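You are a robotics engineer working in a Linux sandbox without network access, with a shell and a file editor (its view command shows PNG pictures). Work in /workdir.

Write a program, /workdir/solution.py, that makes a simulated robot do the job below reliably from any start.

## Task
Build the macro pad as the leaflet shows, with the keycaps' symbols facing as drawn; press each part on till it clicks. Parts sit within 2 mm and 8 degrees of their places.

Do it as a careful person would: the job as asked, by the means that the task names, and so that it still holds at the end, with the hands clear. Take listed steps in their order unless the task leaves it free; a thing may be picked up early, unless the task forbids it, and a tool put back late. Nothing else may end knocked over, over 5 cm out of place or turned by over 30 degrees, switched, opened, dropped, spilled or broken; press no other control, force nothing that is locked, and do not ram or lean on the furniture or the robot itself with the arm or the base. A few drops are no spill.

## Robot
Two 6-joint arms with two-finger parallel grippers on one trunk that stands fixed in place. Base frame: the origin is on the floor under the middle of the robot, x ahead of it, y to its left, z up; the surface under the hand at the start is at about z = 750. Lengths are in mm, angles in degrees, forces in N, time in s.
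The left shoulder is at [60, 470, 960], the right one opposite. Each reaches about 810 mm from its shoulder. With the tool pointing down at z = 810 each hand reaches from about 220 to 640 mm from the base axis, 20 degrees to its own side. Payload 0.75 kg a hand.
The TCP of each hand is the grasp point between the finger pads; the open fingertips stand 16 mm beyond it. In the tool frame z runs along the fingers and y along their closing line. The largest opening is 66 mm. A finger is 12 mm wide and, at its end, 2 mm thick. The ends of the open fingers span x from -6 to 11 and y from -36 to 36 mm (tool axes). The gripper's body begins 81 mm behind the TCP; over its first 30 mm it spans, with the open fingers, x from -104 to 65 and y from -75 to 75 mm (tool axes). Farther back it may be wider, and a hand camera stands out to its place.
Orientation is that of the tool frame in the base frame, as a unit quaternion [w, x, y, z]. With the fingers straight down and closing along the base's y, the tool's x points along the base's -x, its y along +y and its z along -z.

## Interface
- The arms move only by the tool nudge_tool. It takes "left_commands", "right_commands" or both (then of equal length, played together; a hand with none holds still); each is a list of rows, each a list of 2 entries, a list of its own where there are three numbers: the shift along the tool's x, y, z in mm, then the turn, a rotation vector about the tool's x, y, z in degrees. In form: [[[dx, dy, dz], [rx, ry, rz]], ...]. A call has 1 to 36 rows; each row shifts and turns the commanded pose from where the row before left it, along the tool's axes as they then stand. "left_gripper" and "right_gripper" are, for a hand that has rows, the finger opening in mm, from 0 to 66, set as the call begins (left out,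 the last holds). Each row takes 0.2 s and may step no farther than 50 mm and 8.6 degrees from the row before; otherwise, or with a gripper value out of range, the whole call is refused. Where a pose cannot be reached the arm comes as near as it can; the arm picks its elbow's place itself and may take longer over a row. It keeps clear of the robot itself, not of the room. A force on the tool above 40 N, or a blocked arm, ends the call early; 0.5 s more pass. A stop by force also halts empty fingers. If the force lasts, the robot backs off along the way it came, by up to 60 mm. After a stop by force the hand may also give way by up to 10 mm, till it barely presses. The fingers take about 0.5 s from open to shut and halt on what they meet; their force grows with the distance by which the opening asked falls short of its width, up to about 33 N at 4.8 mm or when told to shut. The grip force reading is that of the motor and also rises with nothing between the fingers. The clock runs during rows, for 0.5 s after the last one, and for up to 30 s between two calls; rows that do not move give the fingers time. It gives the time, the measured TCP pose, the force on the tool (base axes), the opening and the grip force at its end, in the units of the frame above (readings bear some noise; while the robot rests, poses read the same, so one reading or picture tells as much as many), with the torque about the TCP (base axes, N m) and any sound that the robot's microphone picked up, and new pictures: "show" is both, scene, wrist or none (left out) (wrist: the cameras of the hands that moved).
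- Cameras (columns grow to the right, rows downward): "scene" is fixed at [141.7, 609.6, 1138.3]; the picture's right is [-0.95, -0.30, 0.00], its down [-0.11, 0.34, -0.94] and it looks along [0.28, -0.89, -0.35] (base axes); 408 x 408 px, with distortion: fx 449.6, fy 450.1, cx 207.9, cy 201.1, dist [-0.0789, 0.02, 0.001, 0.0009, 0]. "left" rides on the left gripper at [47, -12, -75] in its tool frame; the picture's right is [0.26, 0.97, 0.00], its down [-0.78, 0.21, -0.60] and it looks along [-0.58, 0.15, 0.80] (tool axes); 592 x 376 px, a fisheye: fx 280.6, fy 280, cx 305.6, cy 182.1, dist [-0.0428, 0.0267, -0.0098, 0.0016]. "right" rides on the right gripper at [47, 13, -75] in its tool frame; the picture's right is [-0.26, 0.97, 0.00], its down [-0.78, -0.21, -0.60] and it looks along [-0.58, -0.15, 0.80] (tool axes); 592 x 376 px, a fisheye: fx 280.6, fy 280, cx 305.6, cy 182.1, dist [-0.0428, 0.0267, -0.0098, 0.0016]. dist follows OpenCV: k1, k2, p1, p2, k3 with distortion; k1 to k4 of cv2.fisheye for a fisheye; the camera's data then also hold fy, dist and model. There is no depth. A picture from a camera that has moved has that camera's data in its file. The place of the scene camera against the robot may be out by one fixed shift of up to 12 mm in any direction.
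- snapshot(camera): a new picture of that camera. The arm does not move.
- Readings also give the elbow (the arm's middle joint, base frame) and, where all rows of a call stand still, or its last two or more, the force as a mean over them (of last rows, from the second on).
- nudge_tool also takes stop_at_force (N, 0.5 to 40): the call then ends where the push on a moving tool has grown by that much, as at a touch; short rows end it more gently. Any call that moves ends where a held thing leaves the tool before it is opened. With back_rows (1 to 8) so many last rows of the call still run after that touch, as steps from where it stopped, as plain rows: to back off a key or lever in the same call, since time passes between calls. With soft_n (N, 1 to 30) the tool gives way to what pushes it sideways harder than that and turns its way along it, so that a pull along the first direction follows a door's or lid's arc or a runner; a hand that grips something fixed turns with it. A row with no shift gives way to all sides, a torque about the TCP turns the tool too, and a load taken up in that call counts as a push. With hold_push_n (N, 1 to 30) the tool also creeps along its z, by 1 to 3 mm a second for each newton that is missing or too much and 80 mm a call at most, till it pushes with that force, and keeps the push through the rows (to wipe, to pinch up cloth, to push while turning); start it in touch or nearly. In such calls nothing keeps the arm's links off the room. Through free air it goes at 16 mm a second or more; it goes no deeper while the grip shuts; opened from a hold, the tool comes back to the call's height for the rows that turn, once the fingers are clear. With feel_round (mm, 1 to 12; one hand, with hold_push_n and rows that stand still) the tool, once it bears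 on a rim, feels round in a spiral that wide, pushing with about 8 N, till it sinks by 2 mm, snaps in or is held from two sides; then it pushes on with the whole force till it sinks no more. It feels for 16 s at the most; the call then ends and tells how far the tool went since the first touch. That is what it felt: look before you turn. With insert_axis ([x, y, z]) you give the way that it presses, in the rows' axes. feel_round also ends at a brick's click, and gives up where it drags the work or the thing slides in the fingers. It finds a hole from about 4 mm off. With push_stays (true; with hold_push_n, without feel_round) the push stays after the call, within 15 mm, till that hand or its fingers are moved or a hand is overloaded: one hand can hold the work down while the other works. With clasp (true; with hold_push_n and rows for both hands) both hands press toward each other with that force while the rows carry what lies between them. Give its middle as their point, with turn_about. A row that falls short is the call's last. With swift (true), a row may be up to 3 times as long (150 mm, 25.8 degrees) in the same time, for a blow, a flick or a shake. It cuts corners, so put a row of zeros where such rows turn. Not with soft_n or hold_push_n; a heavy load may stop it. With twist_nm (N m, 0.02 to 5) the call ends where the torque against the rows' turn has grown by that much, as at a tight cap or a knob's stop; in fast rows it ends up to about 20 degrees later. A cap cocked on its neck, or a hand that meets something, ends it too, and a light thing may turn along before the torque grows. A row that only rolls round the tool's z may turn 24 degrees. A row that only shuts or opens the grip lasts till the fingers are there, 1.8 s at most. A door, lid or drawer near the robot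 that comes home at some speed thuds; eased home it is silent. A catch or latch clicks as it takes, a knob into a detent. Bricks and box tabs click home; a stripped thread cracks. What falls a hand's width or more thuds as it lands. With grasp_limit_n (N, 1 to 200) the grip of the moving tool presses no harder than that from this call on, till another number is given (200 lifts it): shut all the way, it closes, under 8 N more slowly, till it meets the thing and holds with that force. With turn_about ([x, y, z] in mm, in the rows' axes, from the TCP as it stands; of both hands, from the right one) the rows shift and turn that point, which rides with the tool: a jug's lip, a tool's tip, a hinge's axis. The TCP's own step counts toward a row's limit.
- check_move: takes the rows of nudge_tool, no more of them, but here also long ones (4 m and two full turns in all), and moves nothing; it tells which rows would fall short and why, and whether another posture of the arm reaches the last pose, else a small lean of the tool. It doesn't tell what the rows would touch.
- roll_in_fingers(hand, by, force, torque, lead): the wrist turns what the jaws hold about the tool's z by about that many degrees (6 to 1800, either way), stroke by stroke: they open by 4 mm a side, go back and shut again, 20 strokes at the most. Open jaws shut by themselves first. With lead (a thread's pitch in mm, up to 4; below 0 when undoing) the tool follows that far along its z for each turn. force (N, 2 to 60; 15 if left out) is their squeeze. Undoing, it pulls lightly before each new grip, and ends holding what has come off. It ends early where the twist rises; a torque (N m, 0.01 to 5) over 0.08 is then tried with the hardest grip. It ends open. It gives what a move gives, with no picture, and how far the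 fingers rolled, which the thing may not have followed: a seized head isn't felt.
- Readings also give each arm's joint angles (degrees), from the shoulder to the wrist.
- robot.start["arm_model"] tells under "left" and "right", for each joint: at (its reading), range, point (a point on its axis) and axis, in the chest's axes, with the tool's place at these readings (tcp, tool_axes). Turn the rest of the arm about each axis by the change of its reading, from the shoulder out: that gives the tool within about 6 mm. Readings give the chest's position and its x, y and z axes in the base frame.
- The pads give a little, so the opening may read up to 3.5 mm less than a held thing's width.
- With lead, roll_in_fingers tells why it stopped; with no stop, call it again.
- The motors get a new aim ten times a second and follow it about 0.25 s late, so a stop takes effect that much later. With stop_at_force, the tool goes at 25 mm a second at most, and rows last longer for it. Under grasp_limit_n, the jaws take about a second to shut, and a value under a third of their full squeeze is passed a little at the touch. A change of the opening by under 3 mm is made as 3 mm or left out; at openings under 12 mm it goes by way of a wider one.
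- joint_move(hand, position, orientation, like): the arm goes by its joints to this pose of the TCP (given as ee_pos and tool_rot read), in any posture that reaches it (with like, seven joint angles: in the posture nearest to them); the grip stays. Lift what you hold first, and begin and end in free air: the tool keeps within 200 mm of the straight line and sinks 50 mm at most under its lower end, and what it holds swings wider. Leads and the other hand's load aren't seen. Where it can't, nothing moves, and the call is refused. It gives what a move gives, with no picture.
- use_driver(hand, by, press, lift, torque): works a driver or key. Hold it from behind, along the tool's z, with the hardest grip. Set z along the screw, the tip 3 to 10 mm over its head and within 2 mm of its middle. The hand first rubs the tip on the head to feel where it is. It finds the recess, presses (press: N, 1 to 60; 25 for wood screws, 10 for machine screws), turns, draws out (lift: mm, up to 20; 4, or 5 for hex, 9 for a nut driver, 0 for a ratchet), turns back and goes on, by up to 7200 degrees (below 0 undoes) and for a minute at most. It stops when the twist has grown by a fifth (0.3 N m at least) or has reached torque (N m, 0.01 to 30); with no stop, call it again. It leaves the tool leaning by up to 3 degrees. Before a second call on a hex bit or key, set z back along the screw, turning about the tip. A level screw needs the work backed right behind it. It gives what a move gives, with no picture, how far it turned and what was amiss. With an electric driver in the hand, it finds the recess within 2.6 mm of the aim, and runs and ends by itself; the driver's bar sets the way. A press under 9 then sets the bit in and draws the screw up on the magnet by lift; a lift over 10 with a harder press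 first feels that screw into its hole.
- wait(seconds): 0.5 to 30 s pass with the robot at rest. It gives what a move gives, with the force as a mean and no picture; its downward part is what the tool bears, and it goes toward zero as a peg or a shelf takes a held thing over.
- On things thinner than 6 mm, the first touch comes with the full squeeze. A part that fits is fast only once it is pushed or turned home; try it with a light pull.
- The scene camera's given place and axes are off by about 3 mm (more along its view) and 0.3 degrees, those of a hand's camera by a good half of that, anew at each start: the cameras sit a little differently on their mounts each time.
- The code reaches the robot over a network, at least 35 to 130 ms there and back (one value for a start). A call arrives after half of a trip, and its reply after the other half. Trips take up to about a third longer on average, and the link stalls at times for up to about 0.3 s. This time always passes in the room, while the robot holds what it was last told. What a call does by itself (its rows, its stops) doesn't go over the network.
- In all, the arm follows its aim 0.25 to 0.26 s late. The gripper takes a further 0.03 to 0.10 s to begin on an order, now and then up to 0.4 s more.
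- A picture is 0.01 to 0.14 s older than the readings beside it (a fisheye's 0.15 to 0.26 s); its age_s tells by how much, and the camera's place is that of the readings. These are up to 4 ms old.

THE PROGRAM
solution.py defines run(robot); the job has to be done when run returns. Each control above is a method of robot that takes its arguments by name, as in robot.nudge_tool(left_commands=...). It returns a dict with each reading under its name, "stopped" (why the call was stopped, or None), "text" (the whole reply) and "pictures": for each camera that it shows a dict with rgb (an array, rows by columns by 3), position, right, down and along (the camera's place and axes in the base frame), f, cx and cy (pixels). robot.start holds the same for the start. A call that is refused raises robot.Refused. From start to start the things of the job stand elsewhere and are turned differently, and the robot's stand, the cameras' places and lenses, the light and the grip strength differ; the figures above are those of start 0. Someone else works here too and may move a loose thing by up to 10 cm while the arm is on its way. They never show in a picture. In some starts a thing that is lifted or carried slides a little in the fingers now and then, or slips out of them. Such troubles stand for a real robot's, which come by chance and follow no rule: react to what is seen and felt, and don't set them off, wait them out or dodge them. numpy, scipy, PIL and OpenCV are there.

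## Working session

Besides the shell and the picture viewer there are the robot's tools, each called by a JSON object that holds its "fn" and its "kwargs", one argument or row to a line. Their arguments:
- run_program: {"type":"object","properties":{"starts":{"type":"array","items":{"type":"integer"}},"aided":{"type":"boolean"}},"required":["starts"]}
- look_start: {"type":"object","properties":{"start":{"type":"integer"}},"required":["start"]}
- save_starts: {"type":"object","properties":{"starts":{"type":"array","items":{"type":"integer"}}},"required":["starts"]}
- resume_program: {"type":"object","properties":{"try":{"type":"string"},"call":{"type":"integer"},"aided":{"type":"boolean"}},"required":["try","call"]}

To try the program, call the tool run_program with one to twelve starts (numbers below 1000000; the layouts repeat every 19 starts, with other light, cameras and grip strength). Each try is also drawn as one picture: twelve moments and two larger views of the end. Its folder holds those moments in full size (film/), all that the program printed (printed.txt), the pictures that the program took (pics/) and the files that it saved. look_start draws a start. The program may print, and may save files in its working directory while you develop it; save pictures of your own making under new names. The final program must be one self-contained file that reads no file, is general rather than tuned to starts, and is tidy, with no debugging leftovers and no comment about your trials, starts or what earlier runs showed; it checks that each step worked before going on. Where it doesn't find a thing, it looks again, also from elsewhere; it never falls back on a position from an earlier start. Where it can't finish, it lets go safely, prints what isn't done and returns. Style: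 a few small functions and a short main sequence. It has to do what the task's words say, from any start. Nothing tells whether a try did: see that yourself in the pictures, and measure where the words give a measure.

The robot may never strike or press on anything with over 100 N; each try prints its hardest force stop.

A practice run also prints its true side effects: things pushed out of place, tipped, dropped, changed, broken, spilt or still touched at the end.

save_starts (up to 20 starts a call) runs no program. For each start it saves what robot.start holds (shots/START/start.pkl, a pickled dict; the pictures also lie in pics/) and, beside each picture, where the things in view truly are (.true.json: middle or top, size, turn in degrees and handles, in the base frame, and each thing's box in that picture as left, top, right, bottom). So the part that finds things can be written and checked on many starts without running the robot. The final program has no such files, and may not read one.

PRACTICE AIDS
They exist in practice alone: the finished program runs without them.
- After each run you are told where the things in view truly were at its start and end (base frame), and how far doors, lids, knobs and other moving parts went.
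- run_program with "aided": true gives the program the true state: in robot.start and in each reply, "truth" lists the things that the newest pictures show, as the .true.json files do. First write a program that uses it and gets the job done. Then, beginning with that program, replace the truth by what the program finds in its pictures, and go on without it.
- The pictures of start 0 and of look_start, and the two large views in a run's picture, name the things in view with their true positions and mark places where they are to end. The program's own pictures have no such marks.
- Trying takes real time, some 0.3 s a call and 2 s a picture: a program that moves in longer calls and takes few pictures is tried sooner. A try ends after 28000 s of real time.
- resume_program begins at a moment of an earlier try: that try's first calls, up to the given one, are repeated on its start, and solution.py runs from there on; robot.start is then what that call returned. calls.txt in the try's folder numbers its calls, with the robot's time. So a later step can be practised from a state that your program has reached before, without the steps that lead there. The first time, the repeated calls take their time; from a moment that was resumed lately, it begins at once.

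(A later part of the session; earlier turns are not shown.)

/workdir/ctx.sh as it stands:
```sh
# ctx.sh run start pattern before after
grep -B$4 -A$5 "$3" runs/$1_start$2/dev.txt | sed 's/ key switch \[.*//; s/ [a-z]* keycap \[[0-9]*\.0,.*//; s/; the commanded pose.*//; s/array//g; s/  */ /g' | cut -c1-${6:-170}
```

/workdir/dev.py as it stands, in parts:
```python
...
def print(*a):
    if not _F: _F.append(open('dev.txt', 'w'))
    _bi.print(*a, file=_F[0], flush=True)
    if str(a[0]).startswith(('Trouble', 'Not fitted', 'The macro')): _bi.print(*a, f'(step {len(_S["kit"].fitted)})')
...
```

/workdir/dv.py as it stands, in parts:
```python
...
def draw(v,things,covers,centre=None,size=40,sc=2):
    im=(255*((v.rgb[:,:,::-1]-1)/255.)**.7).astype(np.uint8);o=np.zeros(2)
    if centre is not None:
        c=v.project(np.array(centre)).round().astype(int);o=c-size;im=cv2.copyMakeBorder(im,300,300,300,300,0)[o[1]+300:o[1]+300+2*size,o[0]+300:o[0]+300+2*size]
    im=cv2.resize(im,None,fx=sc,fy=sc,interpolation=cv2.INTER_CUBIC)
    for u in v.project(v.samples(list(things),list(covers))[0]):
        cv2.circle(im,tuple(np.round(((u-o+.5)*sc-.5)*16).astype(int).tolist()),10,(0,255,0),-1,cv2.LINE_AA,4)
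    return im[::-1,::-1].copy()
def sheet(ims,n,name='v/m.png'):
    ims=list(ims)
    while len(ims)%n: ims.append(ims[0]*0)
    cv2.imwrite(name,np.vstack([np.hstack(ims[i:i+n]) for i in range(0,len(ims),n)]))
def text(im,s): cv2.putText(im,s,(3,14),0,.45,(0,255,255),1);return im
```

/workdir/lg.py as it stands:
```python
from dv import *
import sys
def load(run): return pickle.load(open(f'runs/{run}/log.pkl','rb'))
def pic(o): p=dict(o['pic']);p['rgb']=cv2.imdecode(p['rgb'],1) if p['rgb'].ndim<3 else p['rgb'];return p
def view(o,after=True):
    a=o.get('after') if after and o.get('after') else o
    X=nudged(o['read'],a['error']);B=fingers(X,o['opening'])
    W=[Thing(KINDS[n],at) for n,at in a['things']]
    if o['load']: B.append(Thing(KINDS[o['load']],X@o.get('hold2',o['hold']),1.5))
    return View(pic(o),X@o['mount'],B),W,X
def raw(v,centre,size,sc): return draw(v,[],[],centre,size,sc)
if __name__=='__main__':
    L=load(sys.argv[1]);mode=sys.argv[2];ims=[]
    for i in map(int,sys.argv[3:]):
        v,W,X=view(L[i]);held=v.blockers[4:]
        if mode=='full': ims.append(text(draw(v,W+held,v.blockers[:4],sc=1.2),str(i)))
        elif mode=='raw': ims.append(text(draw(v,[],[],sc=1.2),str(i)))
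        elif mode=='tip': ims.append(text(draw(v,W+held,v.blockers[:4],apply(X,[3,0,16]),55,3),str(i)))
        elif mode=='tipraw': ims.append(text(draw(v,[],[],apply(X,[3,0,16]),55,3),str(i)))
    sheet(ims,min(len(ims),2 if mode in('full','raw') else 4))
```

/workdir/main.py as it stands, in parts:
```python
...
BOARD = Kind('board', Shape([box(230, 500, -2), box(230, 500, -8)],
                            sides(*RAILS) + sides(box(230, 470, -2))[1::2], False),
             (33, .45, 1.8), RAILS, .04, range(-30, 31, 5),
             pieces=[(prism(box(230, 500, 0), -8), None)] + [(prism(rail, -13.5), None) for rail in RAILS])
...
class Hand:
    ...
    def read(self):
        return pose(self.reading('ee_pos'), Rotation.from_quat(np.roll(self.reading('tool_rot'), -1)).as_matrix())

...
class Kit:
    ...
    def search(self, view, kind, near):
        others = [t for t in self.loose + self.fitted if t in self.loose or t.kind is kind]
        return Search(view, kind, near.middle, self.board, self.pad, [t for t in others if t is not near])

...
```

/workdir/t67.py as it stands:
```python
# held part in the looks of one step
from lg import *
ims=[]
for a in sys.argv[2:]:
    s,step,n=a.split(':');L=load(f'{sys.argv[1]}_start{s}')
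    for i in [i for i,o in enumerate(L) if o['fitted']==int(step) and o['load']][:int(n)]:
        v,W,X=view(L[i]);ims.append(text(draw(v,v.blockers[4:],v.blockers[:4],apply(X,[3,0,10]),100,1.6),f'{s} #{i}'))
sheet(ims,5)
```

```bash
cd /workdir && for s in 58 60 62 72 70 59; do echo "### $s"; grep -n "SLIDE\|SLID \|BOTH\|rail\|SURVEY\|look.* board\|Trouble: the [bp]\|passed its" runs/038_start$s/dev.txt | sed "s/array//g; s/  */ /g; s/SURVEY \(\[('pad[^)]*), ('board[^)]*)\).*/SURVEY \1/" | cut -c1-175 | awk '!/BOTH/ || (n++%3==0)' | tail -${N:-22}; done
```

```text
### 58
11: look#7 c18 t=46 [0.81, 0.77] err [-6.2 1.5 -3. 2.7 -0.2 -4.3] board [523.3 -38.5 755.6] -0.8 tip [ -81.5 -238.8 70. ]
13: look#8 c28 t=61 [0.7, 0.73] err [ 3.4 0.7 1.3 1.4 1.5 -4.1] board [523.8 -38.7 755.6] -0.7 tip [-30.8 244.5 68.3]
15: BOTH [([454.8, -283.1, 779.9], [1.2, 2.0, 3.7], 11.8), ([486.8, 204.8, 776.7], [1.3, -0.5, 5.3], 11.8)]
18: BOTH [([384.9, -271.7, 779.8], [15.0, 4.8, -0.1], 11.8), ([418.3, 216.1, 776.6], [16.8, -7.9, -1.1], 12.0)]
21:SLID [-70.9 11.8 0. ]
146:SURVEY [('pad', 474, -29, -1), ('board', 453, -28, -1)
171:SURVEY [('pad', 474, -29, -1), ('board', 453, -28, -1)
292:SURVEY [('pad', 475, -28, -1), ('board', 453, -28, -1)
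487:SLIDE [ 66.9 -11.8 -0. ]
488: look#198 c1043 t=1595 [0.81, 0.81] err [ 0.4 1.8 -3.6 0.9 1. -4.4] board [453.4 -27.7 755.1] -0.9 tip [ -77.8 -245.6 63.8]
490: look#199 c1052 t=1608 [0.96, 0.96] err [-1.4 1.1 -6.8 0.9 -1. -4.2] board [453.4 -27.7 755.1] -0.9 tip [-72.2 245.3 71.9]
492: BOTH [([379.2, -271.2, 779.9], [-4.2, -1.9, 1.2], 11.8), ([386.8, 216.9, 782.4], [0.4, -1.2, 4.6], 11.8)]
495: BOTH [([442.1, -278.9, 777.9], [-27.2, -6.0, 18.3], 11.8), ([456.0, 208.7, 782.2], [-15.5, 14.2, -0.6], 11.8)]
498: BOTH [([443.0, -278.6, 777.4], [0.1, -0.4, -0.6], 27.7), ([456.2, 208.5, 782.4], [1.5, -0.4, 1.0], 27.7)]
499:Trouble: a move was stopped (stopped in row 1 (right hand): the force on the tool passed its limit at 40 N (the readings are from after the stop); the commanded pose is no
507:SURVEY [('pad', 540, -38, -3), ('board', 519, -35, -2)
508:SLIDE [ 66.9 -11.8 -0. ]
509: look#207 c1086 t=1677 [0.91, 0.9] err [-7.2 -0.1 -7.4 3.5 -1. -4.3] board [519. -35.3 755.8] -1.9 tip [ -88.1 -241.1 66.9]
511: look#208 c1092 t=1688 [0.99, 0.99] err [ 0.8 1.1 -4.6 2.1 -0.7 -4.3] board [519. -35.3 755.8] -1.9 tip [-62.6 247.7 63. ]
515: BOTH [([509.9, -290.5, 785.9], [-13.1, -5.6, -1.6], 11.8), ([515.7, 197.0, 783.4], [-19.1, 9.3, 0.1], 11.8)]
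518: BOTH [([516.2, -291.3, 785.0], [5.0, 2.3, 0.3], 27.7), ([521.5, 196.1, 781.7], [6.6, -4.1, 0.4], 27.7)]
519:SLID [-4. -1.3 0. ]
### 60
24:SLID [-33.5 10.6 0. ]
439:SURVEY [('pad', 410, -131, 0), ('board', 393, -127, 0)
484:SURVEY [('pad', 410, -132, 0), ('board', 394, -128, 0)
501:SURVEY [('pad', 410, -132, 0), ('board', 393, -127, 0)
544:SURVEY [('pad', 409, -132, 0), ('board', 393, -128, 0)
575:SURVEY [('pad', 410, -132, 0), ('board', 394, -128, 0)
586:SLIDE [ 29.5 -10.6 -0. ]
587: look#239 c1230 t=1609 [0.8, 0.9] err [-0. -4.8 0.3 1.1 0.6 3.2] board [ 395.2 -127.9 762.3] 0.1 tip [ -70.2 -245.7 73.4]
589: look#240 c1236 t=1620 [0.59, 0.61] err [ 0.4 -3.3 -3.2 3.7 -2.1 -5.1] board [ 395.2 -127.9 762.3] 0.1 tip [-69.7 238.3 72.1]
591: BOTH [([321.7, -368.9, 783.0], [-2.4, -0.6, 2.8], 11.9), ([322.9, 116.3, 788.4], [1.1, -4.0, 6.3], 0.0)]
593:Trouble: a rail of the board was missed
601:SURVEY [('pad', 410, -132, 0), ('board', 393, -129, 0)
602:SLIDE [ 29.5 -10.6 -0. ]
603: look#248 c1263 t=1675 [0.8, 0.84] err [-1.8 -5.5 -0.1 1.3 0.7 3. ] board [ 393.4 -128.6 760.6] -0.1 tip [ -71.4 -245.2 73.6]
605: look#249 c1269 t=1686 [0.65, 0.66] err [ 0.3 -4.1 -2.9 3.9 -1.3 -5.3] board [ 393.4 -128.6 760.6] -0.1 tip [-69.2 239.3 64.6]
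608: BOTH [([321.3, -368.8, 781.9], [0.3, 0.6, 1.4], 27.7), ([322.8, 123.5, 787.9], [-3.6, 6.5, 19.1], 26.7)]
609:Trouble: a rail of the board was missed
617:SURVEY [('pad', 410, -133, 0), ('board', 393, -129, 0)
618:SLIDE [ 29.5 -10.6 -0. ]
619: look#257 c1300 t=1744 [0.88, 0.92] err [-2.6 -6.8 -1.8 2.2 0.4 3.1] board [ 393.3 -128.5 760.5] -0.1 tip [ -70.7 -245.5 72.2]
621: look#258 c1306 t=1754 [0.58, 0.59] err [ 0.8 -4.2 -1.9 4.1 -0.9 -5.3] board [ 393.3 -128.5 760.5] -0.1 tip [-68.2 239.7 65.8]
625:Trouble: a rail of the board was missed
### 62
23: BOTH [([351.5, -330.1, 780.6], [-1.3, 0.5, 1.5], 11.8), ([385.0, 147.8, 778.8], [-3.7, 2.2, 4.7], 11.8)]
26: BOTH [([332.1, -323.2, 781.3], [13.7, 2.7, 0.4], 11.8), ([368.2, 153.8, 779.1], [14.7, -10.8, -0.8], 11.8)]
29: BOTH [([329.8, -323.3, 780.9], [7.0, 5.4, 1.4], 11.8), ([365.1, 154.1, 779.1], [11.7, -5.4, -0.4], 11.8)]
32:SLID [-22.75 5.9 0. ]
430:SURVEY [('pad', 420, -81, 1), ('board', 402, -81, 0)
462:SURVEY [('pad', 421, -81, 0), ('board', 403, -80, -1)
485: TEXT stopped in row 2 (right hand): the force on the tool passed its limit at 40 N (the readings are from after the stop); the commanded pose is now the measured one
524:SLIDE [18.75 -5.9 -0. ]
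525: look#200 c1052 t=1493 [0.8, 0.8] err [-4.4 -3.3 -4.2 3.2 0.4 -5.8] board [403.1 -79.8 758.8] -0.6 tip [ -73. -243.3 72.1]
527: look#201 c1058 t=1504 [0.96, 0.97] err [ 1.7 7. -8.5 4.7 -1. 1. ] board [403.1 -79.8 758.8] -0.6 tip [-69.2 244.8 72. ]
529: BOTH [([335.6, -322.8, 784.8], [-0.3, -0.9, 7.6], 11.8), ([333.6, 160.3, 789.2], [-1.8, 2.7, 6.8], 0.0)]
531:Trouble: a rail of the board was missed
539:SURVEY [('pad', 420, -83, 1), ('board', 403, -82, 0)
540:SLIDE [18.75 -5.9 -0. ]
541: look#209 c1084 t=1557 [0.81, 0.85] err [-2.6 -4.4 -5.3 2.8 0.4 -5.5] board [403.1 -81.5 758. ] -0.1 tip [ -70.7 -244.8 71.8]
543: look#210 c1092 t=1569 [0.48, 0.49] err [ 0.2 0.3 0.3 2.1 2.7 -0. ] board [403.1 -81.5 758. ] -0.1 tip [-70. 241.9 70.4]
545:Trouble: the board is not where it was
551:SURVEY [('pad', 421, -82, 0), ('board', 404, -81, -1)
552:SLIDE [18.75 -5.9 -0. ]
553: look#222 c1120 t=1630 [0.79, 0.76] err [-4.8 -3.5 -4.5 2.9 0.3 -5.9] board [402.9 -80.9 758.3] -0.6 tip [ -74.1 -243.1 71.4]
555: look#223 c1129 t=1644 [0.96, 0.97] err [ 1.9 9.5 -7.7 2.7 -0.6 1. ] board [402.9 -80.9 758.3] -0.6 tip [-67.9 249.2 65.9]
557: BOTH [([335.7, -323.0, 783.7], [-0.6, -0.8, 6.0], 11.8), ([333.1, 154.3, 788.0], [-0.3, -0.3, 2.2], 11.8)]
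### 72
10:SURVEY [('pad', 494, 11, 0), ('board', 474, 12, 0)
11:SLIDE [-30. -25. 0.]
12: look#8 c22 t=52 [0.68, 0.76] err [-0.3 -0. -5.4 0.3 -2.1 2.6] board [474.4 12.2 757.3] 0.2 tip [ -70.9 -242.6 73.9]
14: look#9 c28 t=64 [0.66, 0.65] err [-2.5 -2. 3.4 -1. 0.3 1. ] board [474.2 12.1 757.3] 0.2 tip [-40.3 242. 66.9]
16: BOTH [([402.8, -233.2, 782.7], [-3.5, -2.2, 2.4], 12.0), ([440.0, 256.5, 775.6], [3.7, -3.6, 4.4], 12.0)]
19: BOTH [([371.0, -257.3, 782.3], [10.8, 9.8, 0.8], 12.0), ([411.5, 233.2, 775.7], [12.5, 0.8, 1.9], 12.0)]
22: BOTH [([371.5, -261.6, 782.5], [1.0, 3.5, -0.1], 12.0), ([408.0, 229.4, 775.7], [8.9, 2.8, 0.0], 12.0)]
25:SLID [-31.6 -27.75 0. ]
349:Trouble: the blue keycap did not click
381:Trouble: the blue keycap did not click
389:SURVEY [('pad', 455, -20, 5), ('board', 444, -18, 0)
406:Trouble: the blue keycap did not click
535:Trouble: the board was not found
608:SLIDE [27.6 27.75 -0. ]
609: look#216 c1307 t=1718 [0.8, 0.8] err [ 6.2 -4. -3.8 1.3 -1.7 3.3] board [449. -17. 757.6] 1.1 tip [ -61.9 -250.3 74. ]
611: look#217 c1313 t=1730 [0.88, 0.9] err [-1.6 -0. -9.4 -4.9 -1.9 1.4] board [449. -17. 757.6] 1.1 tip [-83.4 247.2 61.1]
613: BOTH [([374.8, -260.6, 782.2], [-1.0, -0.6, 5.3], 12.0), ([375.4, 224.7, 789.0], [-4.7, 4.2, 2.2], 0.0)]
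615:Trouble: a rail of the board was missed
617:Trouble: the pad was not found
619:Trouble: the pad was not found
### 70
36:SURVEY [('pad', 545, -91, 1), ('board', 524, -91, 1)
37:SLIDE [-70. 60. 0.]
38: look#27 c63 t=172 [0.61, 0.74] err [10.3 0.1 1.3 -1.6 3.6 0.3] board [525. -90.9 761.3] 0.7 tip [ -59.9 -242.6 68.9]
40: look#28 c71 t=185 [0.58, 0.72] err [ 0. -2.6 9.6 1.4 2.8 0.3] board [525.7 -91.4 761.3] 1.0 tip [-41.4 243.3 78.3]
42: BOTH [([444.2, -336.8, 779.5], [3.4, 1.0, 4.9], 11.9), ([484.7, 151.8, 774.3], [7.1, -6.5, 7.2], 11.8)]
45: BOTH [([374.1, -278.0, 779.4], [10.9, -2.7, 2.9], 11.9), ([411.8, 212.5, 774.9], [13.5, -12.2, 0.3], 12.2)]
48: BOTH [([373.3, -277.0, 779.3], [3.1, -9.4, 4.3], 11.9), ([411.6, 213.4, 774.8], [-8.0, 3.2, 3.8], 12.1)]
51:SLID [-72.3 60.6 0. ]
82:SURVEY [('pad', 472, -29, 1), ('board', 451, -29, 1)
495:SLIDE [ 68.3 -60.6 -0. ]
496: look#187 c1066 t=1580 [0.88, 0.89] err [ 3.9 5.2 -3. -4.6 -0.1 0.9] board [451.4 -29.2 758.9] 1.2 tip [ -59.8 -242.6 75.2]
498: look#188 c1073 t=1591 [0.88, 0.91] err [-2.5 4.5 -3.4 -3. 0.4 0.4] board [455.6 -29.1 758.9] 1.2 tip [-81.7 245.4 72. ]
500: BOTH [([380.0, -276.9, 782.9], [-1.3, 2.4, 3.0], 12.1), ([377.8, 211.4, 782.8], [1.2, -0.1, 8.0], 11.9)]
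503: BOTH [([447.6, -336.1, 784.8], [-7.9, 0.1, -0.9], 12.0), ([446.7, 150.9, 785.0], [-15.1, 12.8, -0.8], 11.9)]
506:SLID [-4.55 0.55 0. ]
### 59
9:SURVEY [('pad', 493, -90, 0), ('board', 473, -90, 0)
10:SLIDE [-45. 45. 0.]
11: look#7 c18 t=43 [0.83, 0.86] err [-4.9 1.8 -3.5 2.6 -2.1 2. ] board [473.1 -89.8 756.8] -0.4 tip [ -78.4 -240.5 71.6]
13: look#8 c24 t=54 [0.72, 0.62] err [ 1.7 -0.7 2.6 1.8 1. -0.6] board [473.4 -90. 756.8] -0.3 tip [-35.3 244.8 67.8]
15: BOTH [([403.3, -335.4, 781.2], [3.6, 1.6, 2.9], 11.8), ([436.5, 153.8, 776.4], [3.5, -3.8, 6.7], 12.0)]
18: BOTH [([361.0, -293.2, 781.3], [13.4, -3.3, 1.8], 12.0), ([392.4, 197.3, 776.6], [14.1, -13.2, -0.5], 12.2)]
21: BOTH [([357.6, -289.1, 781.5], [1.3, 1.2, -0.5], 27.8), ([389.8, 200.5, 776.9], [-1.9, 1.6, -0.6], 27.8)]
22:SLID [-46.25 46.45 0. ]
255:SURVEY [('pad', 444, -40, -4), ('board', 428, -42, 0)
298:SURVEY [('pad', 443, -41, -4), ('board', 429, -42, 0)
534:SURVEY [('pad', 440, -36, -9), ('board', 430, -41, 0)
613:SURVEY [('pad', 435, -32, -13), ('board', 430, -43, 0)
630:SURVEY [('pad', 434, -32, -14), ('board', 430, -43, -1)
656:SLIDE [ 42.25 -46.45 -0. ]
657: look#247 c1535 t=1974 [0.91, 0.91] err [-5.4 0.2 -5.6 3.3 -1.8 1.6] board [429.5 -43.2 756.5] -0.5 tip [ -79.2 -242. 69.1]
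659: look#248 c1542 t=1985 [0.99, 0.99] err [ 0.6 -1.6 -3.2 1.9 -0.7 -1.1] board [429.5 -43.2 756.5] -0.5 tip [-70.6 251.7 66. ]
663: BOTH [([397.1, -326.3, 782.3], [-6.5, -0.8, -5.5], 11.8), ([390.6, 162.2, 781.0], [-18.3, 14.5, 14.5], 12.0)]
666: BOTH [([404.2, -335.9, 782.6], [1.3, 1.6, -6.3], 11.8), ([400.1, 152.7, 780.8], [-18.8, 12.0, 15.9], 11.8)]
669: BOTH [([403.5, -335.0, 782.6], [-1.6, -0.5, -2.4], 27.8), ([399.7, 153.1, 781.0], [-2.9, 1.9, -0.7], 27.8)]
670:SLID [-4.65 -1.85 0. ]
```

```bash
cd /workdir && cat > t70.py <<'E'
import re,sys,glob,numpy as np
np.set_printoptions(suppress=True,precision=1,linewidth=200)
def nums(s): return np.array([float(x) for x in re.findall(r'-?\d+\.?\d*',s)])
R={}
for f in sorted(glob.glob(f'runs/{sys.argv[1]}_*/dev.txt')):
    L=open(f).read().split('\n');S={}
    for i,l in enumerate(L):
        if l.startswith('====='): name=re.match(r'===== \d+ (.*?) \[',l)[1].split()[-1];i0=i
        if l.startswith('  GRIP') and 'FIT' in L[i0]:
            st=[x for x in L[i0:i] if x.startswith('     settle')]
            if not st: continue
            lag=nums(st[-1].split('lag')[1]);tip=nums(l.split('tip')[1].split(']')[0]);op=nums(l)[0];mv=nums(l.split('moved')[1].split(']')[0])
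            nxt=next((x for x in L[i:i+6] if x.startswith('     hold')),None)
            t2=nums(nxt.split('tip')[1].split(']')[0]) if nxt else tip*np.nan
            R.setdefault(name,[]).append(np.r_[lag[2],np.hypot(*lag[:2]),tip[2],t2[2],op,len(st),sum(nums(x)[0] for x in st),np.hypot(*mv[:2])]);S.setdefault(name,[]).append(lag[2])
    print(f[9:16],{k:np.median(v).round(1).item() for k,v in S.items()})
for n,r in R.items():
    r=np.array(r);print(n,len(r),'lagz,lagxy,tipz,tipz2,open,settles,steps,moved',np.nanmean(r,0),np.nanstd(r,0))
r=np.array(R['keycap']);print('open vs tip',np.polyfit(r[:,2],r[:,4],1).round(2).tolist(),np.percentile(r[:,2],[0,10,50,90,100]),np.percentile(r[:,4],[0,10,50,90,100]))
E
python3 t70.py 038; ./ctx.sh 038 72 "blue keycap did not" 12 0 130 | grep "hold\|PUSH\|went\|Trou"; grep -n "" runs/038_start75/calls.txt | sed -n '812,818p' | cut -c1-200
```

```text
start57 {'switch': -1.5, 'keycap': -3.4, 'display': -6.2, 'knob': 1.8}
start58 {'switch': -4.3, 'keycap': -5.9, 'display': -7.9, 'knob': -1.0}
start59 {'switch': -4.4, 'keycap': -6.6, 'display': 1.8, 'knob': -1.2}
start60 {'switch': -2.6, 'keycap': -2.0, 'display': -0.8, 'knob': -0.3}
start62 {'switch': -3.6, 'keycap': -3.1, 'display': -1.6, 'knob': 2.2}
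start63 {'switch': 0.1, 'keycap': -2.9, 'display': 4.8, 'knob': 1.3}
start64 {'switch': -4.0, 'keycap': -3.7, 'display': -5.3, 'knob': -2.6}
start69 {'switch': -2.0, 'keycap': -4.2, 'display': 4.1, 'knob': -2.4}
start70 {'switch': -3.3, 'keycap': -4.2, 'display': 1.0, 'knob': 0.4}
start72 {'switch': -3.6, 'keycap': -2.3, 'display': -7.0, 'knob': -3.3}
start73 {'switch': -3.8, 'keycap': -3.2, 'display': -2.9, 'knob': 3.8}
start75 {'switch': -4.8, 'keycap': -2.8, 'display': -2.5, 'knob': -1.2}
switch 120 lagz,lagxy,tipz,tipz2,open,settles,steps,moved [-3.   2.8 10.5 10.6 13.5  1.6 14.5  0.5] [3.1 1.4 0.7 0.7 0.5 0.8 8.7 0.3]
keycap 97 lagz,lagxy,tipz,tipz2,open,settles,steps,moved [-3.   3.8  2.5  2.4 16.7  1.5 18.6  1. ] [ 3.3  1.9  0.5  0.5  0.1  0.8 16.2  1. ]
display 12 lagz,lagxy,tipz,tipz2,open,settles,steps,moved [-1.9  2.8 10.  10.1 16.1  1.7 15.5  0.9] [ 4.1  1.3  0.4  0.9  0.1  0.8 11.1  0.7]
knob 35 lagz,lagxy,tipz,tipz2,open,settles,steps,moved [-0.1  3.6  4.   3.9 25.1  1.7 18.8  0.8] [ 4.2  1.8  0.6  1.1  5.   1.  13.6  0.5]
open vs tip [-0.0, 16.7] [1.5 1.9 2.5 3.1 4.1] [16.4 16.5 16.8 16.8 17. ]
 hold 0.96 [ 0.5 -0.9 39.2 0.4 1.5 -1.1] tip [0.4 1.3 2.9] open 16.8 tool [-1.8 0.9 -1.1]
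 hold 0.96 [-1.1 -3.7 11.3 -0.9 1.4 -0.6] tip [0.4 1.5 3.1] open 16.8 tool [-2.3 0.4 -0.2]
 hold 0.88 [ 0.4 0.3 6.4 -1.1 2.4 -0.4] tip [0.4 0.8 2.9] open 16.8 tool [-2.6 0.9 0. ]
 TEXT the right tool went since the first touch: [1.2, 2.0, -3.4]
 PUSH c786 blue keycap feel [ 5. 5.4 -0.7 1.5 1.3 -0.7] [0.1, -0.3, 1.7] 16.4 dt 16.6 clicked False
 hold 0.74 [ 5.2 5.1 -0.8 0. 3.6 -0.8] tip [0.4 0.7 3. ] open 16.4 tool [-0. -0.2 -0.3]
Trouble: the blue keycap did not click
 PUSH c817 blue keycap 11 [ 0.4 3.1 -3.3 3.2 -2.5 1. ] [0.3, -2.1, 27.7] 16.4 dt 1.0 clicked False
 PUSH c818 blue keycap 9 [ 0.3 3.6 -4.9 3.7 -3. 1. ] [0.0, 0.0, 29.1] 16.8 dt 1.0 clicked False
 PUSH c819 blue keycap 8 [ 0.5 3.9 -5.9 4.2 -3.4 1. ] [0.6, -0.5, 32.7] 16.8 dt 0.9 clicked False
 PUSH c820 blue keycap 4 [ 0.6 3.6 -6.1 4.5 -3.4 0.8] [-1.7, -2.8, 1.3] 16.8 dt 1.2 clicked False
 PUSH c821 blue keycap 36 [ 0.6 3.8 -6.2 5. -3.5 1.1] [3.3, 1.1, 7.1] 16.8 dt 0.9 clicked False
 PUSH c822 blue keycap 30 [ 0.8 4.2 -6.2 5.5 -3.8 1. ] [-0.1, -1.9, 11.3] 16.8 dt 1.0 clicked False
 PUSH c823 blue keycap 26 [ 1.1 4.4 -6.3 6.1 -4.2 0.9] [0.0, -0.8, 13.1] 16.8 dt 1.0 clicked False
 PUSH c824 blue keycap 24 [ 1.3 4.7 -6.2 6.6 -4.6 0.8] [-2.3, -4.4, 18.0] 16.8 dt 1.0 clicked False
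 PUSH c825 blue keycap 19 [ 1.3 4.8 -6.2 7.1 -5. 0.6] [1.0, 0.0, 19.7] 16.8 dt 0.9 clicked False
 PUSH c826 blue keycap 17 [ 1.5 5.1 -6.2 7.6 -5.3 0.6] [-1.4, -1.0, 21.8] 16.8 dt 1.0 clicked False
Trouble: the blue keycap did not click
 hold 0.89 [-0.8 1.2 7.7 -1. 6. -1.4] tip [1.3 0.6 3.5] open 16.8 tool [-3.7 0.4 -0.1]
 hold 0.83 [-0.4 0.2 6.7 -1.4 7.4 -0.8] tip [1.6 0.7 3.7] open 16.8 tool [-3.7 0.3 0.2]
 TEXT the right tool went since the first touch: [-3.7, -0.6, -4.4]
 PUSH c881 blue keycap feel [-1.9 2.2 -6.3 0.8 6.4 -0.3] [-1.0, -2.6, 2.7] 16.8 dt 6.9 clicked False
 hold 0.92 [-1.5 2.1 -6. -0.3 6.8 0.6] tip [1.6 0.8 3.8] open 16.8 tool [-1.4 -0.4 0.3]
Trouble: the blue keycap did not click
812:812 943.5 s nudge_tool
813:813 945.5 s nudge_tool
814:814 946.3 s nudge_tool
815:815 947.8 s nudge_tool
816:816 948.8 s nudge_tool
817:817 949.6 s nudge_tool
818:818 950.4 s nudge_tool
```

```bash
cd /workdir && awk '/^===== 14/{p=1} /^===== 15/{p=0} p' runs/038_start72/dev.txt | grep -v "settle\|sight\|SQUEEZE\|PUSH.*keycap [0-9]" | sed 's/array//g; s/  */ /g; s/; the comm.*//' | cut -c1-185 | head -60; python3 t67.py 038 72:14:15
```

```text
===== 14 blue keycap [ 394.8 -130.3 763.2] tilt 0 yaw 2 c752 FIT right tilt 30 stretch 411 roll -84 at [ 395. -136. 775.] open 28 cost 42 crowd 0
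 look#113 c754 t=955 [0.69, 0.86] err [-1.8 4.4 -2.4 -0.9 -1.8 -0.1] blue keycap [ 395.2 -124.5 757.3] -1.9 tip [-3.2 -1.8 62. ]
 look#114 c756 t=958 [0.85, 0.71] err [-1.9 3.9 -2.2 -1.6 -2. -0.3] blue keycap [ 395.2 -124.5 757.3] -2.8 tip [-1.8 -2.7 12.2]
 look#115 c761 t=962 [0.87, 0.77] err [-1.9 3.8 -2.2 -1.7 -2.1 -0.3] blue keycap [ 395.1 -124.5 757.3] -3.0 tip [0.1 1.3 2.8]
 GRIP right 16.8 13.3 moved [0.8 0.1 0.3] tip [-0.02 1.26 2.84] blue keycap [397.0, -131.0, 764.0] yaw -90.0 tilt 0
 look#116 c766 t=970 [0.75, 0.82] err [ 3.6 5.1 -3.5 -0.9 -2.2 -0.3] pad [459.5 -14.9 775.1] 0.9 tip 
 hold 0.96 [ 0.5 -0.9 39.2 0.4 1.5 -1.1] tip [0.4 1.3 2.9] open 16.8 tool [-1.8 0.9 -1.1] blue keycap [419.0, 11.0, 827.0] yaw -88.0 tilt 1
 look#117 c768 t=973 [0.77, 0.86] err [ 3.6 5. -3.8 -1. -2.2 -0.4] pad [459.5 -14.9 775.1] 0.9 tip 
 hold 0.96 [-1.1 -3.7 11.3 -0.9 1.4 -0.6] tip [0.4 1.5 3.1] open 16.8 tool [-2.3 0.4 -0.2] blue keycap [417.0, 8.0, 800.0] yaw -87.0 tilt 1
 look#118 c784 t=986 [0.78, 0.84] err [ 3.8 4.7 -3.7 -0.8 -2.1 -0.4] pad [459.5 -14.9 775.1] 0.9 tip 
 hold 0.88 [ 0.4 0.3 6.4 -1.1 2.4 -0.4] tip [0.4 0.8 2.9] open 16.8 tool [-2.6 0.9 0. ] blue keycap [419.0, 12.0, 795.0] yaw -87.0 tilt 7
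 TEXT the right tool went since the first touch: [1.2, 2.0, -3.4]
 TEXT stopped in row 3 (right hand): it sank and bears again, or is held from two sides
 PUSH c786 blue keycap feel [ 5. 5.4 -0.7 1.5 1.3 -0.7] [0.1, -0.3, 1.7] 16.4 dt 16.6 clicked False
 look#119 c787 t=1005 [0.83, 0.89] err [ 4.1 4.4 -3.7 -0.8 -2.1 -0.4] pad [459.5 -14.9 775.1] 0.9 tip 
 hold 0.74 [ 5.2 5.1 -0.8 0. 3.6 -0.8] tip [0.4 0.7 3. ] open 16.4 tool [-0. -0.2 -0.3] blue keycap [423.0, 16.0, 788.0] yaw -87.0 tilt 9
Trouble: the blue keycap did not click
RECOVER 1 c787
 look#120 c792 t=1011 [0.73, 0.8] err [ 3.5 5. -3.5 -0.9 -2.3 -0.4] pad [459.5 -14.9 775.1] 0.9 tip 
 hold 0.9 [-1.7 -1.8 35.9 -2.1 4.3 -0.5] tip [0.6 0.8 3.1] open 16.8 tool [-1.4 -1.2 -0.1] blue keycap [417.0, 9.0, 825.0] yaw -87.0 tilt 11
 look#121 c794 t=1014 [0.74, 0.82] err [ 3.4 4.6 -3.3 -1. -2.3 -0.4] pad [459.5 -14.9 775.1] 0.9 tip 
 hold 0.93 [ 4.1 0.6 22.7 -1.3 0.2 -0.8] tip [0.5 0.8 3.3] open 16.8 tool [-0.1 -4.3 -0.3] blue keycap [422.0, 12.0, 812.0] yaw -87.0 tilt 9
 look#122 c808 t=1026 [0.76, 0.85] err [ 3.7 4.8 -3.4 -0.9 -2.3 -0.4] pad [459.5 -14.9 775.1] 0.9 tip 
 hold 0.87 [0.1 0.3 6.9 0.3 1.4 0.2] tip [0.6 0.5 3.3] open 16.8 tool [-0.4 -3.8 0. ] blue keycap [418.0, 11.0, 796.0] yaw -87.0 tilt 9
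 TEXT the right tool went since the first touch: [-0.4, -0.5, -0.7]
 PUSH c810 blue keycap feel [ 0.1 1.9 -1.7 1.3 1.2 1.6] [-2.8, -3.0, 11.4] 16.4 dt 17.8 clicked False
 RELAX [ 0. 0.1 0.1 0.1 -0.1 -0. ] [-2.5, -3.1, 9.3] None
 look#123 c812 t=1046 [0.77, 0.85] err [ 3.3 4.7 -3.5 -0.9 -2.2 -0.3] pad [459.5 -14.9 775.1] 0.9 tip 
 hold 0.84 [-0.2 1.7 -1.8 0.6 -1. 1.2] tip [0.5 0.8 3.4] open 16.4 tool [ 0.7 -4. 1.2] blue keycap [418.0, 12.0, 788.0] yaw -86.0 tilt 8
 TEXT stopped in row 2 (right hand): the force on the tool changed by as much as was asked
 RELAX [ 0. -0.2 0.2 -0. 0.3 -0.3] [-2.3, -3.5, 9.2] None
Trouble: the blue keycap did not click
RECOVER 2 c827
SURVEY [('pad', 455, -20, 5), ('board', 444, -18, 0), ('small k', 378, 132, 2), ('large k', 378, 187, 2), ('teal ke', 518, -179, 1), ('display', 367, 2, 0)] floor 757.6 [([ 0.3, 1.7, -1
 look#137 c862 t=1126 [0.8, 0.83] err [-0.8 0.1 -3.7 -1.1 -2.6 2. ] pad [455.1 -19.7 775.4] 4.8 tip 
 hold 0.79 [-3.2 -3.8 27. 1.8 1.7 1.3] tip [0.5 0.4 3.4] open 16.8 tool [-2. 0.8 0.1] blue keycap [414.0, 4.0, 821.0] yaw -85.0 tilt 14
 look#138 c864 t=1129 [0.85, 0.88] err [-0.5 -0.6 -3.4 -1. -2.4 2.1] pad [455.1 -19.7 775.4] 4.9 tip 
 hold 0.78 [-3.1 -7.2 8.1 -7.3 0.9 -1.1] tip [0.6 1.5 3.4] open 16.8 tool [-3.8 0.6 -0.1] blue keycap [414.0, 2.0, 802.0] yaw -85.0 tilt 16
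 look#139 c871 t=1134 [0.84, 0.85] err [-0.6 -0.5 -3.6 -0.8 -2.4 2.1] pad [455.2 -19.7 775.4] 4.9 tip 
 hold 0.89 [-0.8 1.2 7.7 -1. 6. -1.4] tip [1.3 0.6 3.5] open 16.8 tool [-3.7 0.4 -0.1] blue keycap [417.0, 10.0, 802.0] yaw -85.0 tilt 15
 look#140 c879 t=1141 [0.84, 0.84] err [-0.6 -0.5 -3.7 -0.8 -2.3 2.1] pad [455.2 -19.7 775.4] 4.9 tip 
 hold 0.83 [-0.4 0.2 6.7 -1.4 7.4 -0.8] tip [1.6 0.7 3.7] open 16.8 tool [-3.7 0.3 0.2] blue keycap [418.0, 9.0, 801.0] yaw -85.0 tilt 15
 TEXT the right tool went since the first touch: [-3.7, -0.6, -4.4]
 TEXT stopped in row 3 (right hand): it sank and bears again, or is held from two sides
 PUSH c881 blue keycap feel [-1.9 2.2 -6.3 0.8 6.4 -0.3] [-1.0, -2.6, 2.7] 16.8 dt 6.9 clicked False
 look#141 c882 t=1150 [0.86, 0.89] err [-0.2 -0.3 -3.5 -0.9 -2.1 1.9] pad [455.2 -19.7 775.4] 5.0 tip 
 hold 0.92 [-1.5 2.1 -6. -0.3 6.8 0.6] tip [1.6 0.8 3.8] open 16.8 tool [-1.4 -0.4 0.3] blue keycap [416.0, 10.0, 788.0] yaw -85.0 tilt 13
Trouble: the blue keycap did not click
RECOVER 3 c882
SET DOWN c885
 put right tilt 30 stretch 396 roll -79 at [ 377. -145. 777.] blue keycap [ 374.7 -138.7 764.6] tilt 7 yaw 5
 orient#142 c887 [0.99] err [-1.7 -0.2 -6. -1.3 -3.1 1.8] roll -88 92.1
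 hold 0.82 [ -52. -142.2 -2.5 -0.1 6.5 0.6] tip [1.6 1.1 4. ] open 16.8 tool [ 0.1 -0.9 -0.1] blue keycap [378.0, -139.0, 795.0] yaw -85.0 tilt 11
 orient#144 c900 [0.99] err [-1.8 -0.6 -5.8 -1.3 -3.3 1.7] roll -92 97.0
 INSPECT#144 c900 t=1172 [0.99] [ 375. -139. 764.] score 0.75 blue keycap [ 376.2 -143. 763.2] tilt 3 yaw 4 | blue keycap [375.0, -144.0, 764.0] yaw -85.0 tilt 0
===== 14 blue keycap [ 376.2 -143. 763.2] tilt 3 yaw 4 c900 FIT right tilt 29 stretch 401 roll -83 at [ 377. -149. 775.] open 28 cost 43 crowd 0.2
 look#145 c902 t=1175 [0.94, 0.89] err [-2.1 0.1 -5.3 -1.6 -3.3 1.7] blue keycap [ 375.9 -143. 757.4] 4.9 tip [-1.5 3.1 80.2]
 look#146 c904 t=1178 [0.89, 0.87] err [-0.9 -0.7 -5.3 -1.6 -3.2 1.8] blue keycap [ 376. -142.9 757.4] 6.0 tip [ 2.3 4.2 24.1]
 look#147 c909 t=1183 [0.85, 0.88] err [-0.1 -1.1 -5.4 -1.5 -2.8 2.3] blue keycap [ 376. -142.9 757.4] 4.6 tip [ 0.3 -0. 2. ]
 GRIP right 16.4 15.2 moved [ 0. -0.1 -0.5] tip [ 0. -0.05 2.05] blue keycap [375.0, -144.0, 764.0] yaw -85.0 tilt 0
```

View /workdir/v/m.png

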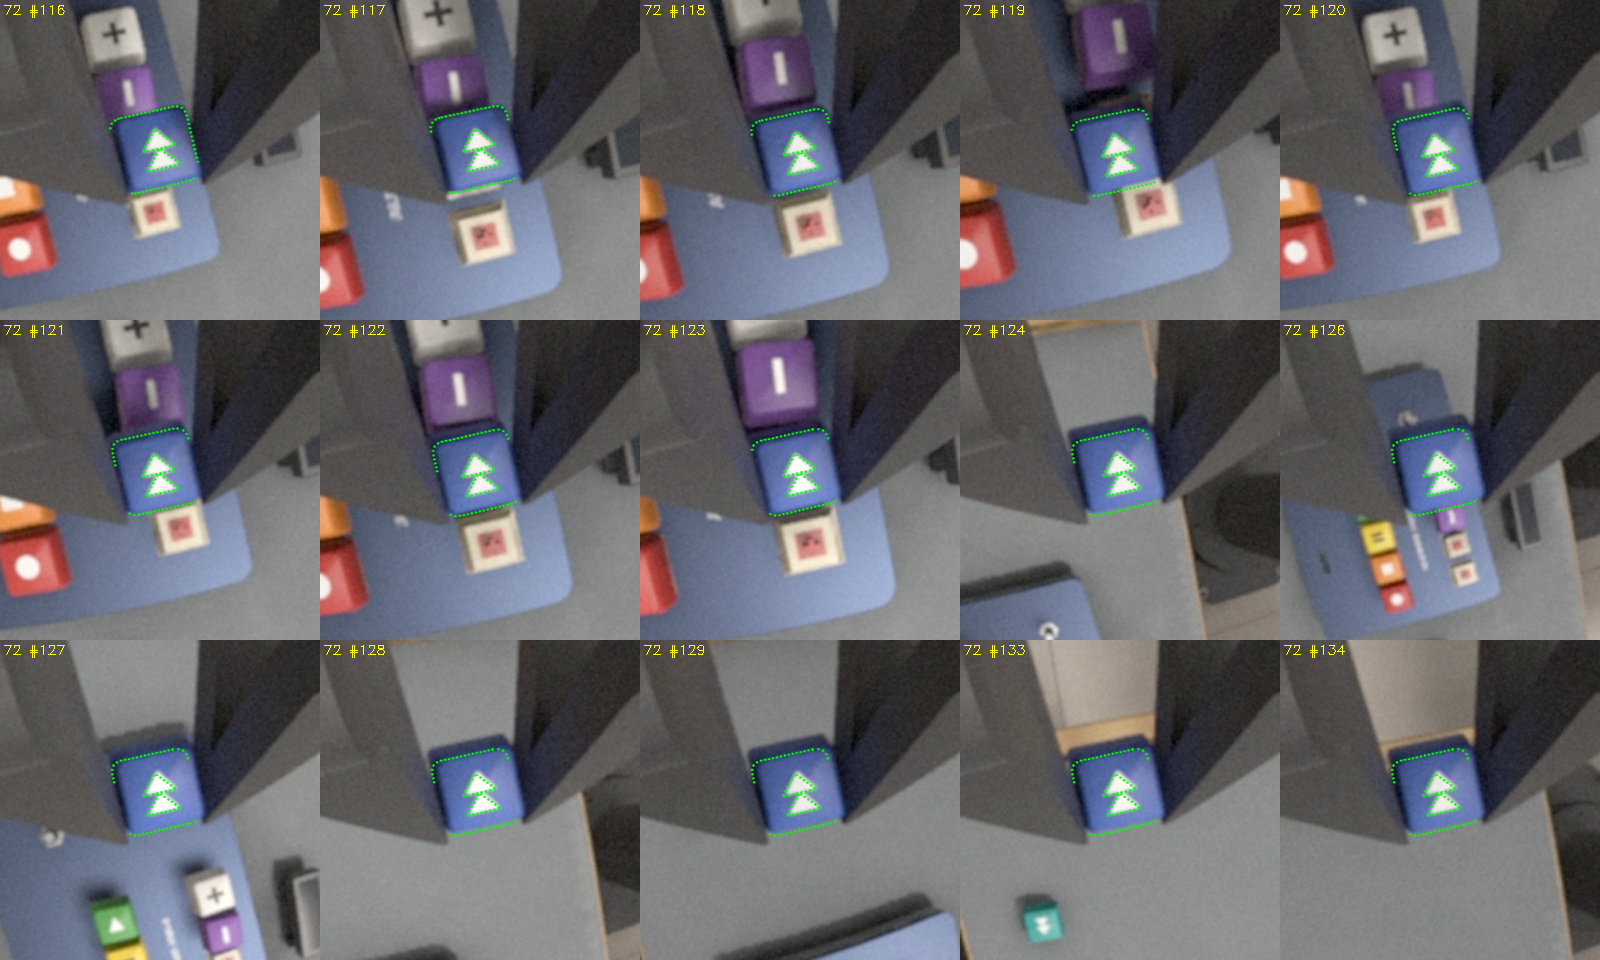

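```bash
cd /workdir && F='s/array//g; s/  */ /g; s/; the comm.*//; s/ key switch \[.*//'; sed -n '1,37p;52,70p' runs/038_start70/dev.txt | grep -v "settle\|mount" | sed "$F" | cut -c1-150; echo '### 63'; grep -n "SURVEY\|HUNT\|INSPECT\|Trouble" runs/038_start63/dev.txt | sed "$F; s/SURVEY.*floor/SURVEY/" | cut -c1-200 | head -14; echo '### 57'; ./ctx.sh 038 57 "purple keycap is not" 2 0;  grep -n "SURVEY\|HUNT\|INSPECT\|Trouble" runs/038_start57/dev.txt | sed "$F; s/SURVEY.*floor/SURVEY/" | cut -c1-200 | sed -n 3,9p
```

```text
 sight#1 c5 right [] board True seen 8 missing before 19 [-2.8 7.3 -2.9 -1.7 -0.4 -0.1]
 sight#2 c7 right [0.94] board True seen 4 missing before 14 [-3. 4.5 -4. -1.8 -0.2 0.3]
 sight#3 c9 right [0.94] board True seen 9 missing before 13 [-2. 6.8 -4.9 -2. 0.1 -0. ]
 sight#7 c19 right [0.93] board True seen 9 missing before 11 [-1.1 6.8 -5.6 -2.2 0.4 0.1]
 sight#8 c21 right [0.92] board True seen 7 missing before 11 [-2.9 5.4 -3.9 -2.6 -0.1 0.4]
 sight#9 c23 right [0.98] board True seen 4 missing before 11 [-4.4 5.6 -2.2 -1.3 -0.6 0.3]
 sight#10 c25 right [0.93] board True seen 8 missing before 10 [-2.8 8.5 -4.3 -1.9 -0.3 -0.6]
 sight#11 c27 right [0.9] board True seen 8 missing before 10 [-2.8 6.2 -3.7 -1.8 -0.3 0.1]
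 sight#14 c34 left [] board True seen 6 missing before 10 [-1.4 6.5 -2.9 -0.4 -0.5 0.1]
 sight#15 c36 left [0.73] board True seen 11 missing before 8 [-1.3 5.8 1.4 -0.1 0.4 0.1]
 sight#16 c38 left [0.74] board True seen 10 missing before 2 [-1.3 6.4 1.4 -0.3 0.4 0.1]
HUNT switch
 orient#17 c40 [0.81] err [ 2.1 -0.4 0.5 -0.2 -0.6 0.5] roll 114 116.2
 INSPECT#17 c40 t=101 [0.81] [373. 28. 761.] score 0.47 switch [372.2 36.1 761.5] tilt 138 yaw 2 |
 orient#18 c43 [0.6] err [-3.6 0.7 0.6 -1. -0.9 -0. ] roll -117 117.7
 INSPECT#18 c43 t=110 [0.6] [409. -3. 769.] score 0.13 switch [404.7 13.7 770.3] tilt 180 yaw -91 |
 orient#19 c45 [0.95] err [-2. -1.6 -2.8 -0.9 -1.6 0.9] roll -86 90.8
 INSPECT#19 c45 t=114 [0.95] [ 371. -152. 761.] score 0.43 switch [ 375. -145.9 762.3] tilt 180 yaw 179 | blue keycap [477.0, -203.0, 764.0] yaw -90.0
 orient#20 c47 [0.95] err [-2.4 -0.3 -2.8 -0.9 -1.4 0.8] roll -80 86.1
 INSPECT#20 c47 t=117 [0.95] [ 377. -199. 762.] score 0.47 switch [ 375.7 -217.1 762.4] tilt 179 yaw -1 | blue keycap [477.0, -203.0, 764.0] yaw -90.0
 orient#21 c49 [0.83] err [-1.5 -1.7 -0.2 -0.4 -1. 1.2] roll -115 117.1
 INSPECT#21 c49 t=121 [0.83] [373. -9. 761.] score 0.43 switch [374.9 -19. 761.4] tilt 138 yaw -89 |
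HUNT switch
 orient#22 c51 [0.6] err [-4.2 0.4 1.3 -0.8 -1.1 0.2] roll -116 117.6
 INSPECT#22 c51 t=140 [0.6] [409. -3. 769.] score 0.17 switch [403.7 14.4 762.4] tilt 180 yaw -91 |
 orient#23 c53 [0.97] err [-2.3 -2.3 -4. -0.7 -2. 0.9] roll -89 94.5
 INSPECT#23 c53 t=145 [0.97] [ 371. -152. 761.] score 0.42 switch [ 375.2 -159.5 761.4] tilt 138 yaw 1 | blue keycap [477.0, -203.0, 764.0] yaw -90.0 
 orient#24 c56 [0.79] err [ 1.4 -1.5 0.1 0.4 -0.9 0.7] roll 116 117.9
 INSPECT#24 c56 t=152 [0.79] [372. 15. 761.] score 0.46 switch [373.1 18.4 761.4] tilt 138 yaw 92 |
 orient#25 c59 [0.98] err [-2.3 0.2 -2.7 -1.1 -1.4 0.5] roll -80 86.4
 INSPECT#25 c59 t=160 [0.98] [ 377. -199. 762.] score 0.46 switch [ 375.3 -183.9 761.4] tilt 138 yaw -92 | blue keycap [477.0, -203.0, 764.0] yaw -90.
 orient#26 c61 [0.75] err [-1.4 -2.4 0.7 -0.1 -0.9 1.3] roll -118 119.5
 INSPECT#26 c61 t=163 [0.75] [373. -9. 761.] score 0.44 switch [374.7 -14.4 761.4] tilt 138 yaw 93 |
SURVEY [('pad', 545, -91, 1), ('board', 524, -91, 1), ('red key', 539, -302, 0), ('green k', 599, -302, 0), ('blue ke', 478, -205, 1), ('yellow ', 479
SLIDE [-70. 60. 0.]
===== 0 switch [299.9 96.7 761.5] tilt 138 yaw 2 c87 TURN left tilt -42 stretch 312 roll -141 at [298. 103. 774.] open 28 cost 178 crowd 0
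 orient#29 c90 [0.56] err [3.5 0.8 6. 0.6 0.7 1.2] roll -143 -136.6
 look#30 c92 t=232 [0.54, 0.38] err [3.5 0.8 6. 0.6 0.7 1.2] switch [305.9 96.6 768.2] 1.7 tip [-4.8 -3.7 28.5]
 look#31 c94 t=234 [0.54, 0.48] err [3.5 0.8 6. 0.6 0.7 1.2] switch [305.9 96.6 768.2] 1.7 tip [-4.5 -4.2 11.2]
 look#32 c98 t=238 [0.53, 0.51] err [3.5 0.8 6. 0.6 0.7 1.2] switch [305.9 96.6 768.2] 1.7 tip [-4.2 -5.3 -5.1]
 look#33 c102 t=244 [0.47, 0.31] err [3.5 0.8 6. 0.6 0.7 1.2] switch [305.9 96.6 768.2] 1.7 tip [-4.5 -6.3 6.2]
 look#34 c107 t=249 [0.54, 0.62] err [ 3.5 0.8 18.1 0.6 0.7 1.2] switch [312. 105.7 768.1] 3.1 tip [ -9.5 -15. 8. ]
 look#35 c111 t=253 [0.41, 0.5] err [ 3.5 0.8 18.1 0.6 0.7 1.2] switch [312. 105.7 768.1] 3.1 tip [-4.1 -4.9 -4.7]
 look#36 c115 t=259 [0.36, 0.49] err [ 3.5 0.8 18.1 0.6 0.7 1.2] switch [312. 105.7 768.1] 3.1 tip [-4. -2.6 3.8]
 look#37 c120 t=264 [0.32, 0.61] err [ 3.5 0.8 13.3 0.6 0.7 1.2] switch [302.3 100.9 768.1] 4.4 tip [ 6.9 -1.3 -8.3]
 look#38 c135 t=277 [0.35, 0.53] err [ 3.5 0.8 13.3 0.6 0.7 1.2] switch [302.3 100.9 768.1] 4.4 tip [-3.4 -4.4 -4.4]
Trouble: the switch was not gripped
RECOVER 1 c137
 sight#40 c144 right [] board True seen 9 missing before 19 [-4.2 -2.2 0.6 -1.3 -0.5 0.6]
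### 63
9:SURVEY 757.4 [([ 0.4, 0.6, 1.3, 0.7, -0.2, -1. ]), ([ 0.7, -1.2, -1.8, 0.3, -2.9, -1.8])] MISSING []
166:Trouble: the switch did not click
201:Trouble: the switch did not click
220:HUNT green keycap
222: INSPECT#79 c483 t=634 [0.83] [ 446. -348. 763.] score 0.0 green keycap [ 468.8 -370.9 762.8] tilt 0 yaw 0 | green keycap [448.0, -350.0, 764.0] yaw -90.0 tilt 0
223:SURVEY 757.0 [([ 0.8, 0.8, 0.8, 0.8, -0.3, -1. ]), ([-3.6, -1.5, -1.4, -1.2, -3. , -1.6])] MISSING ['green keycap']
291:Trouble: the green keycap was not found
307:HUNT green keycap
309: INSPECT#109 c625 t=842 [0.92] [ 447. -346. 763.] score 0.88 green keycap [ 446.8 -346.4 762.8] tilt 2 yaw -2 | green keycap [449.0, -349.0, 764.0] yaw -90.0 tilt 0
310:SURVEY 757.2 [([-0.4, 0.3, 0.4, 0.8, -0.6, -0.9]), ([ 2. , 1.6, 0. , 1.1, -2.6, -1.4])] MISSING []
489:Trouble: the display did not click
### 57
 look#101 c635 t=832 [0.76, 0.82] err [-1.4 -2.3 1.4 2. -1.5 -1.5] purple keycap [ 385.7 -251.2 754.7] -0.1 tip [-1.8 0.1 73.4]
 look#102 c637 t=836 [0.47, 0.0] err [-1.4 -2.3 1.4 2. -1.5 -1.5] purple keycap [ 385.7 -251.2 754.7] -0.1 tip [-0.3 1.5 19. ]
Trouble: the purple keycap is not where it was
215:HUNT orange keycap
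217: INSPECT#82 c539 t=689 [0.73] [ 445. -203. 761.] score 0.83 orange keycap [ 445.2 -202.4 760.6] tilt 2 yaw 180 | orange keycap [448.0, -202.0, 764.0] yaw -90.0 tilt 0
218:SURVEY 754.7 [([ 0.2, -0. , -1. , 1.3, 0.2, -1.3]), ([ 0.4, -2.7, 1.4, 0.2, 2.3, 3.8])] MISSING []
276:Trouble: the purple keycap is not where it was
284:HUNT purple keycap
286: INSPECT#110 c656 t=872 [0.91] [ 324. -253. 760.] score 0.85 purple keycap [ 324.7 -253.9 760.1] tilt 3 yaw -17 | purple keycap [326.0, -253.0, 764.0] yaw -107.0 tilt 0
287:SURVEY 754.6 [([ 2. , -0.9, -0.6, 1.4, 0.2, -1.1]), ([ 0.2, -2.9, 1.3, 0.3, 2.3, 4. ])] MISSING []
```

```bash
cd /workdir && cat > t71.py <<'E'
from lg import *
ims=[]
for a in sys.argv[2:]:
    s,i=a.split(':');L=load(f'{sys.argv[1]}_start{s}');v,W,X=view(L[int(i)]);ims.append(text(draw(v,[t for t in W if t.kind is not BOARD],v.blockers[:4],sc=.9),a))
sheet(ims,3)
E
python3 t71.py 038 70:4 70:5 70:6 70:12 70:14 63:79; grep -h INSPECT runs/037*/dev.txt runs/038*/dev.txt | python3 -c "
import sys,re,numpy as np
T=[];F=[]
for l in sys.stdin:
    s=float(re.search(r'score (\S+)',l)[1]);name=re.search(r'score \S+ (.*?) \[',l)[1];p=[float(x) for x in re.findall(r'-?\d+\.?\d*',re.search(r'score .*?\[(.*?)\]',l)[1])]
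    m=re.search(r'\| (.*?) \[(.*?)\]',l)
    ok=m and name.split()[0] in m[1] and np.linalg.norm(np.array(eval(m[2]))-p)<12
    (T if ok else F).append(s)
print(sorted(T));print(sorted(F)[::-1][:25])"
```

```text
[0.75, 0.76, 0.8, 0.8, 0.82, 0.82, 0.83, 0.83, 0.84, 0.84, 0.85, 0.85, 0.86, 0.86, 0.87, 0.88, 0.88, 0.9, 0.9, 0.9, 0.91, 0.94, 0.97, 0.97, 0.97, 0.98, 0.98, 0.99, 0.99, 1.0, 1.02, 1.04]
[1.01, 0.99, 0.99, 0.96, 0.96, 0.96, 0.96, 0.94, 0.91, 0.88, 0.81, 0.78, 0.77, 0.76, 0.75, 0.75, 0.74, 0.74, 0.72, 0.71, 0.69, 0.69, 0.69, 0.68, 0.68]
```

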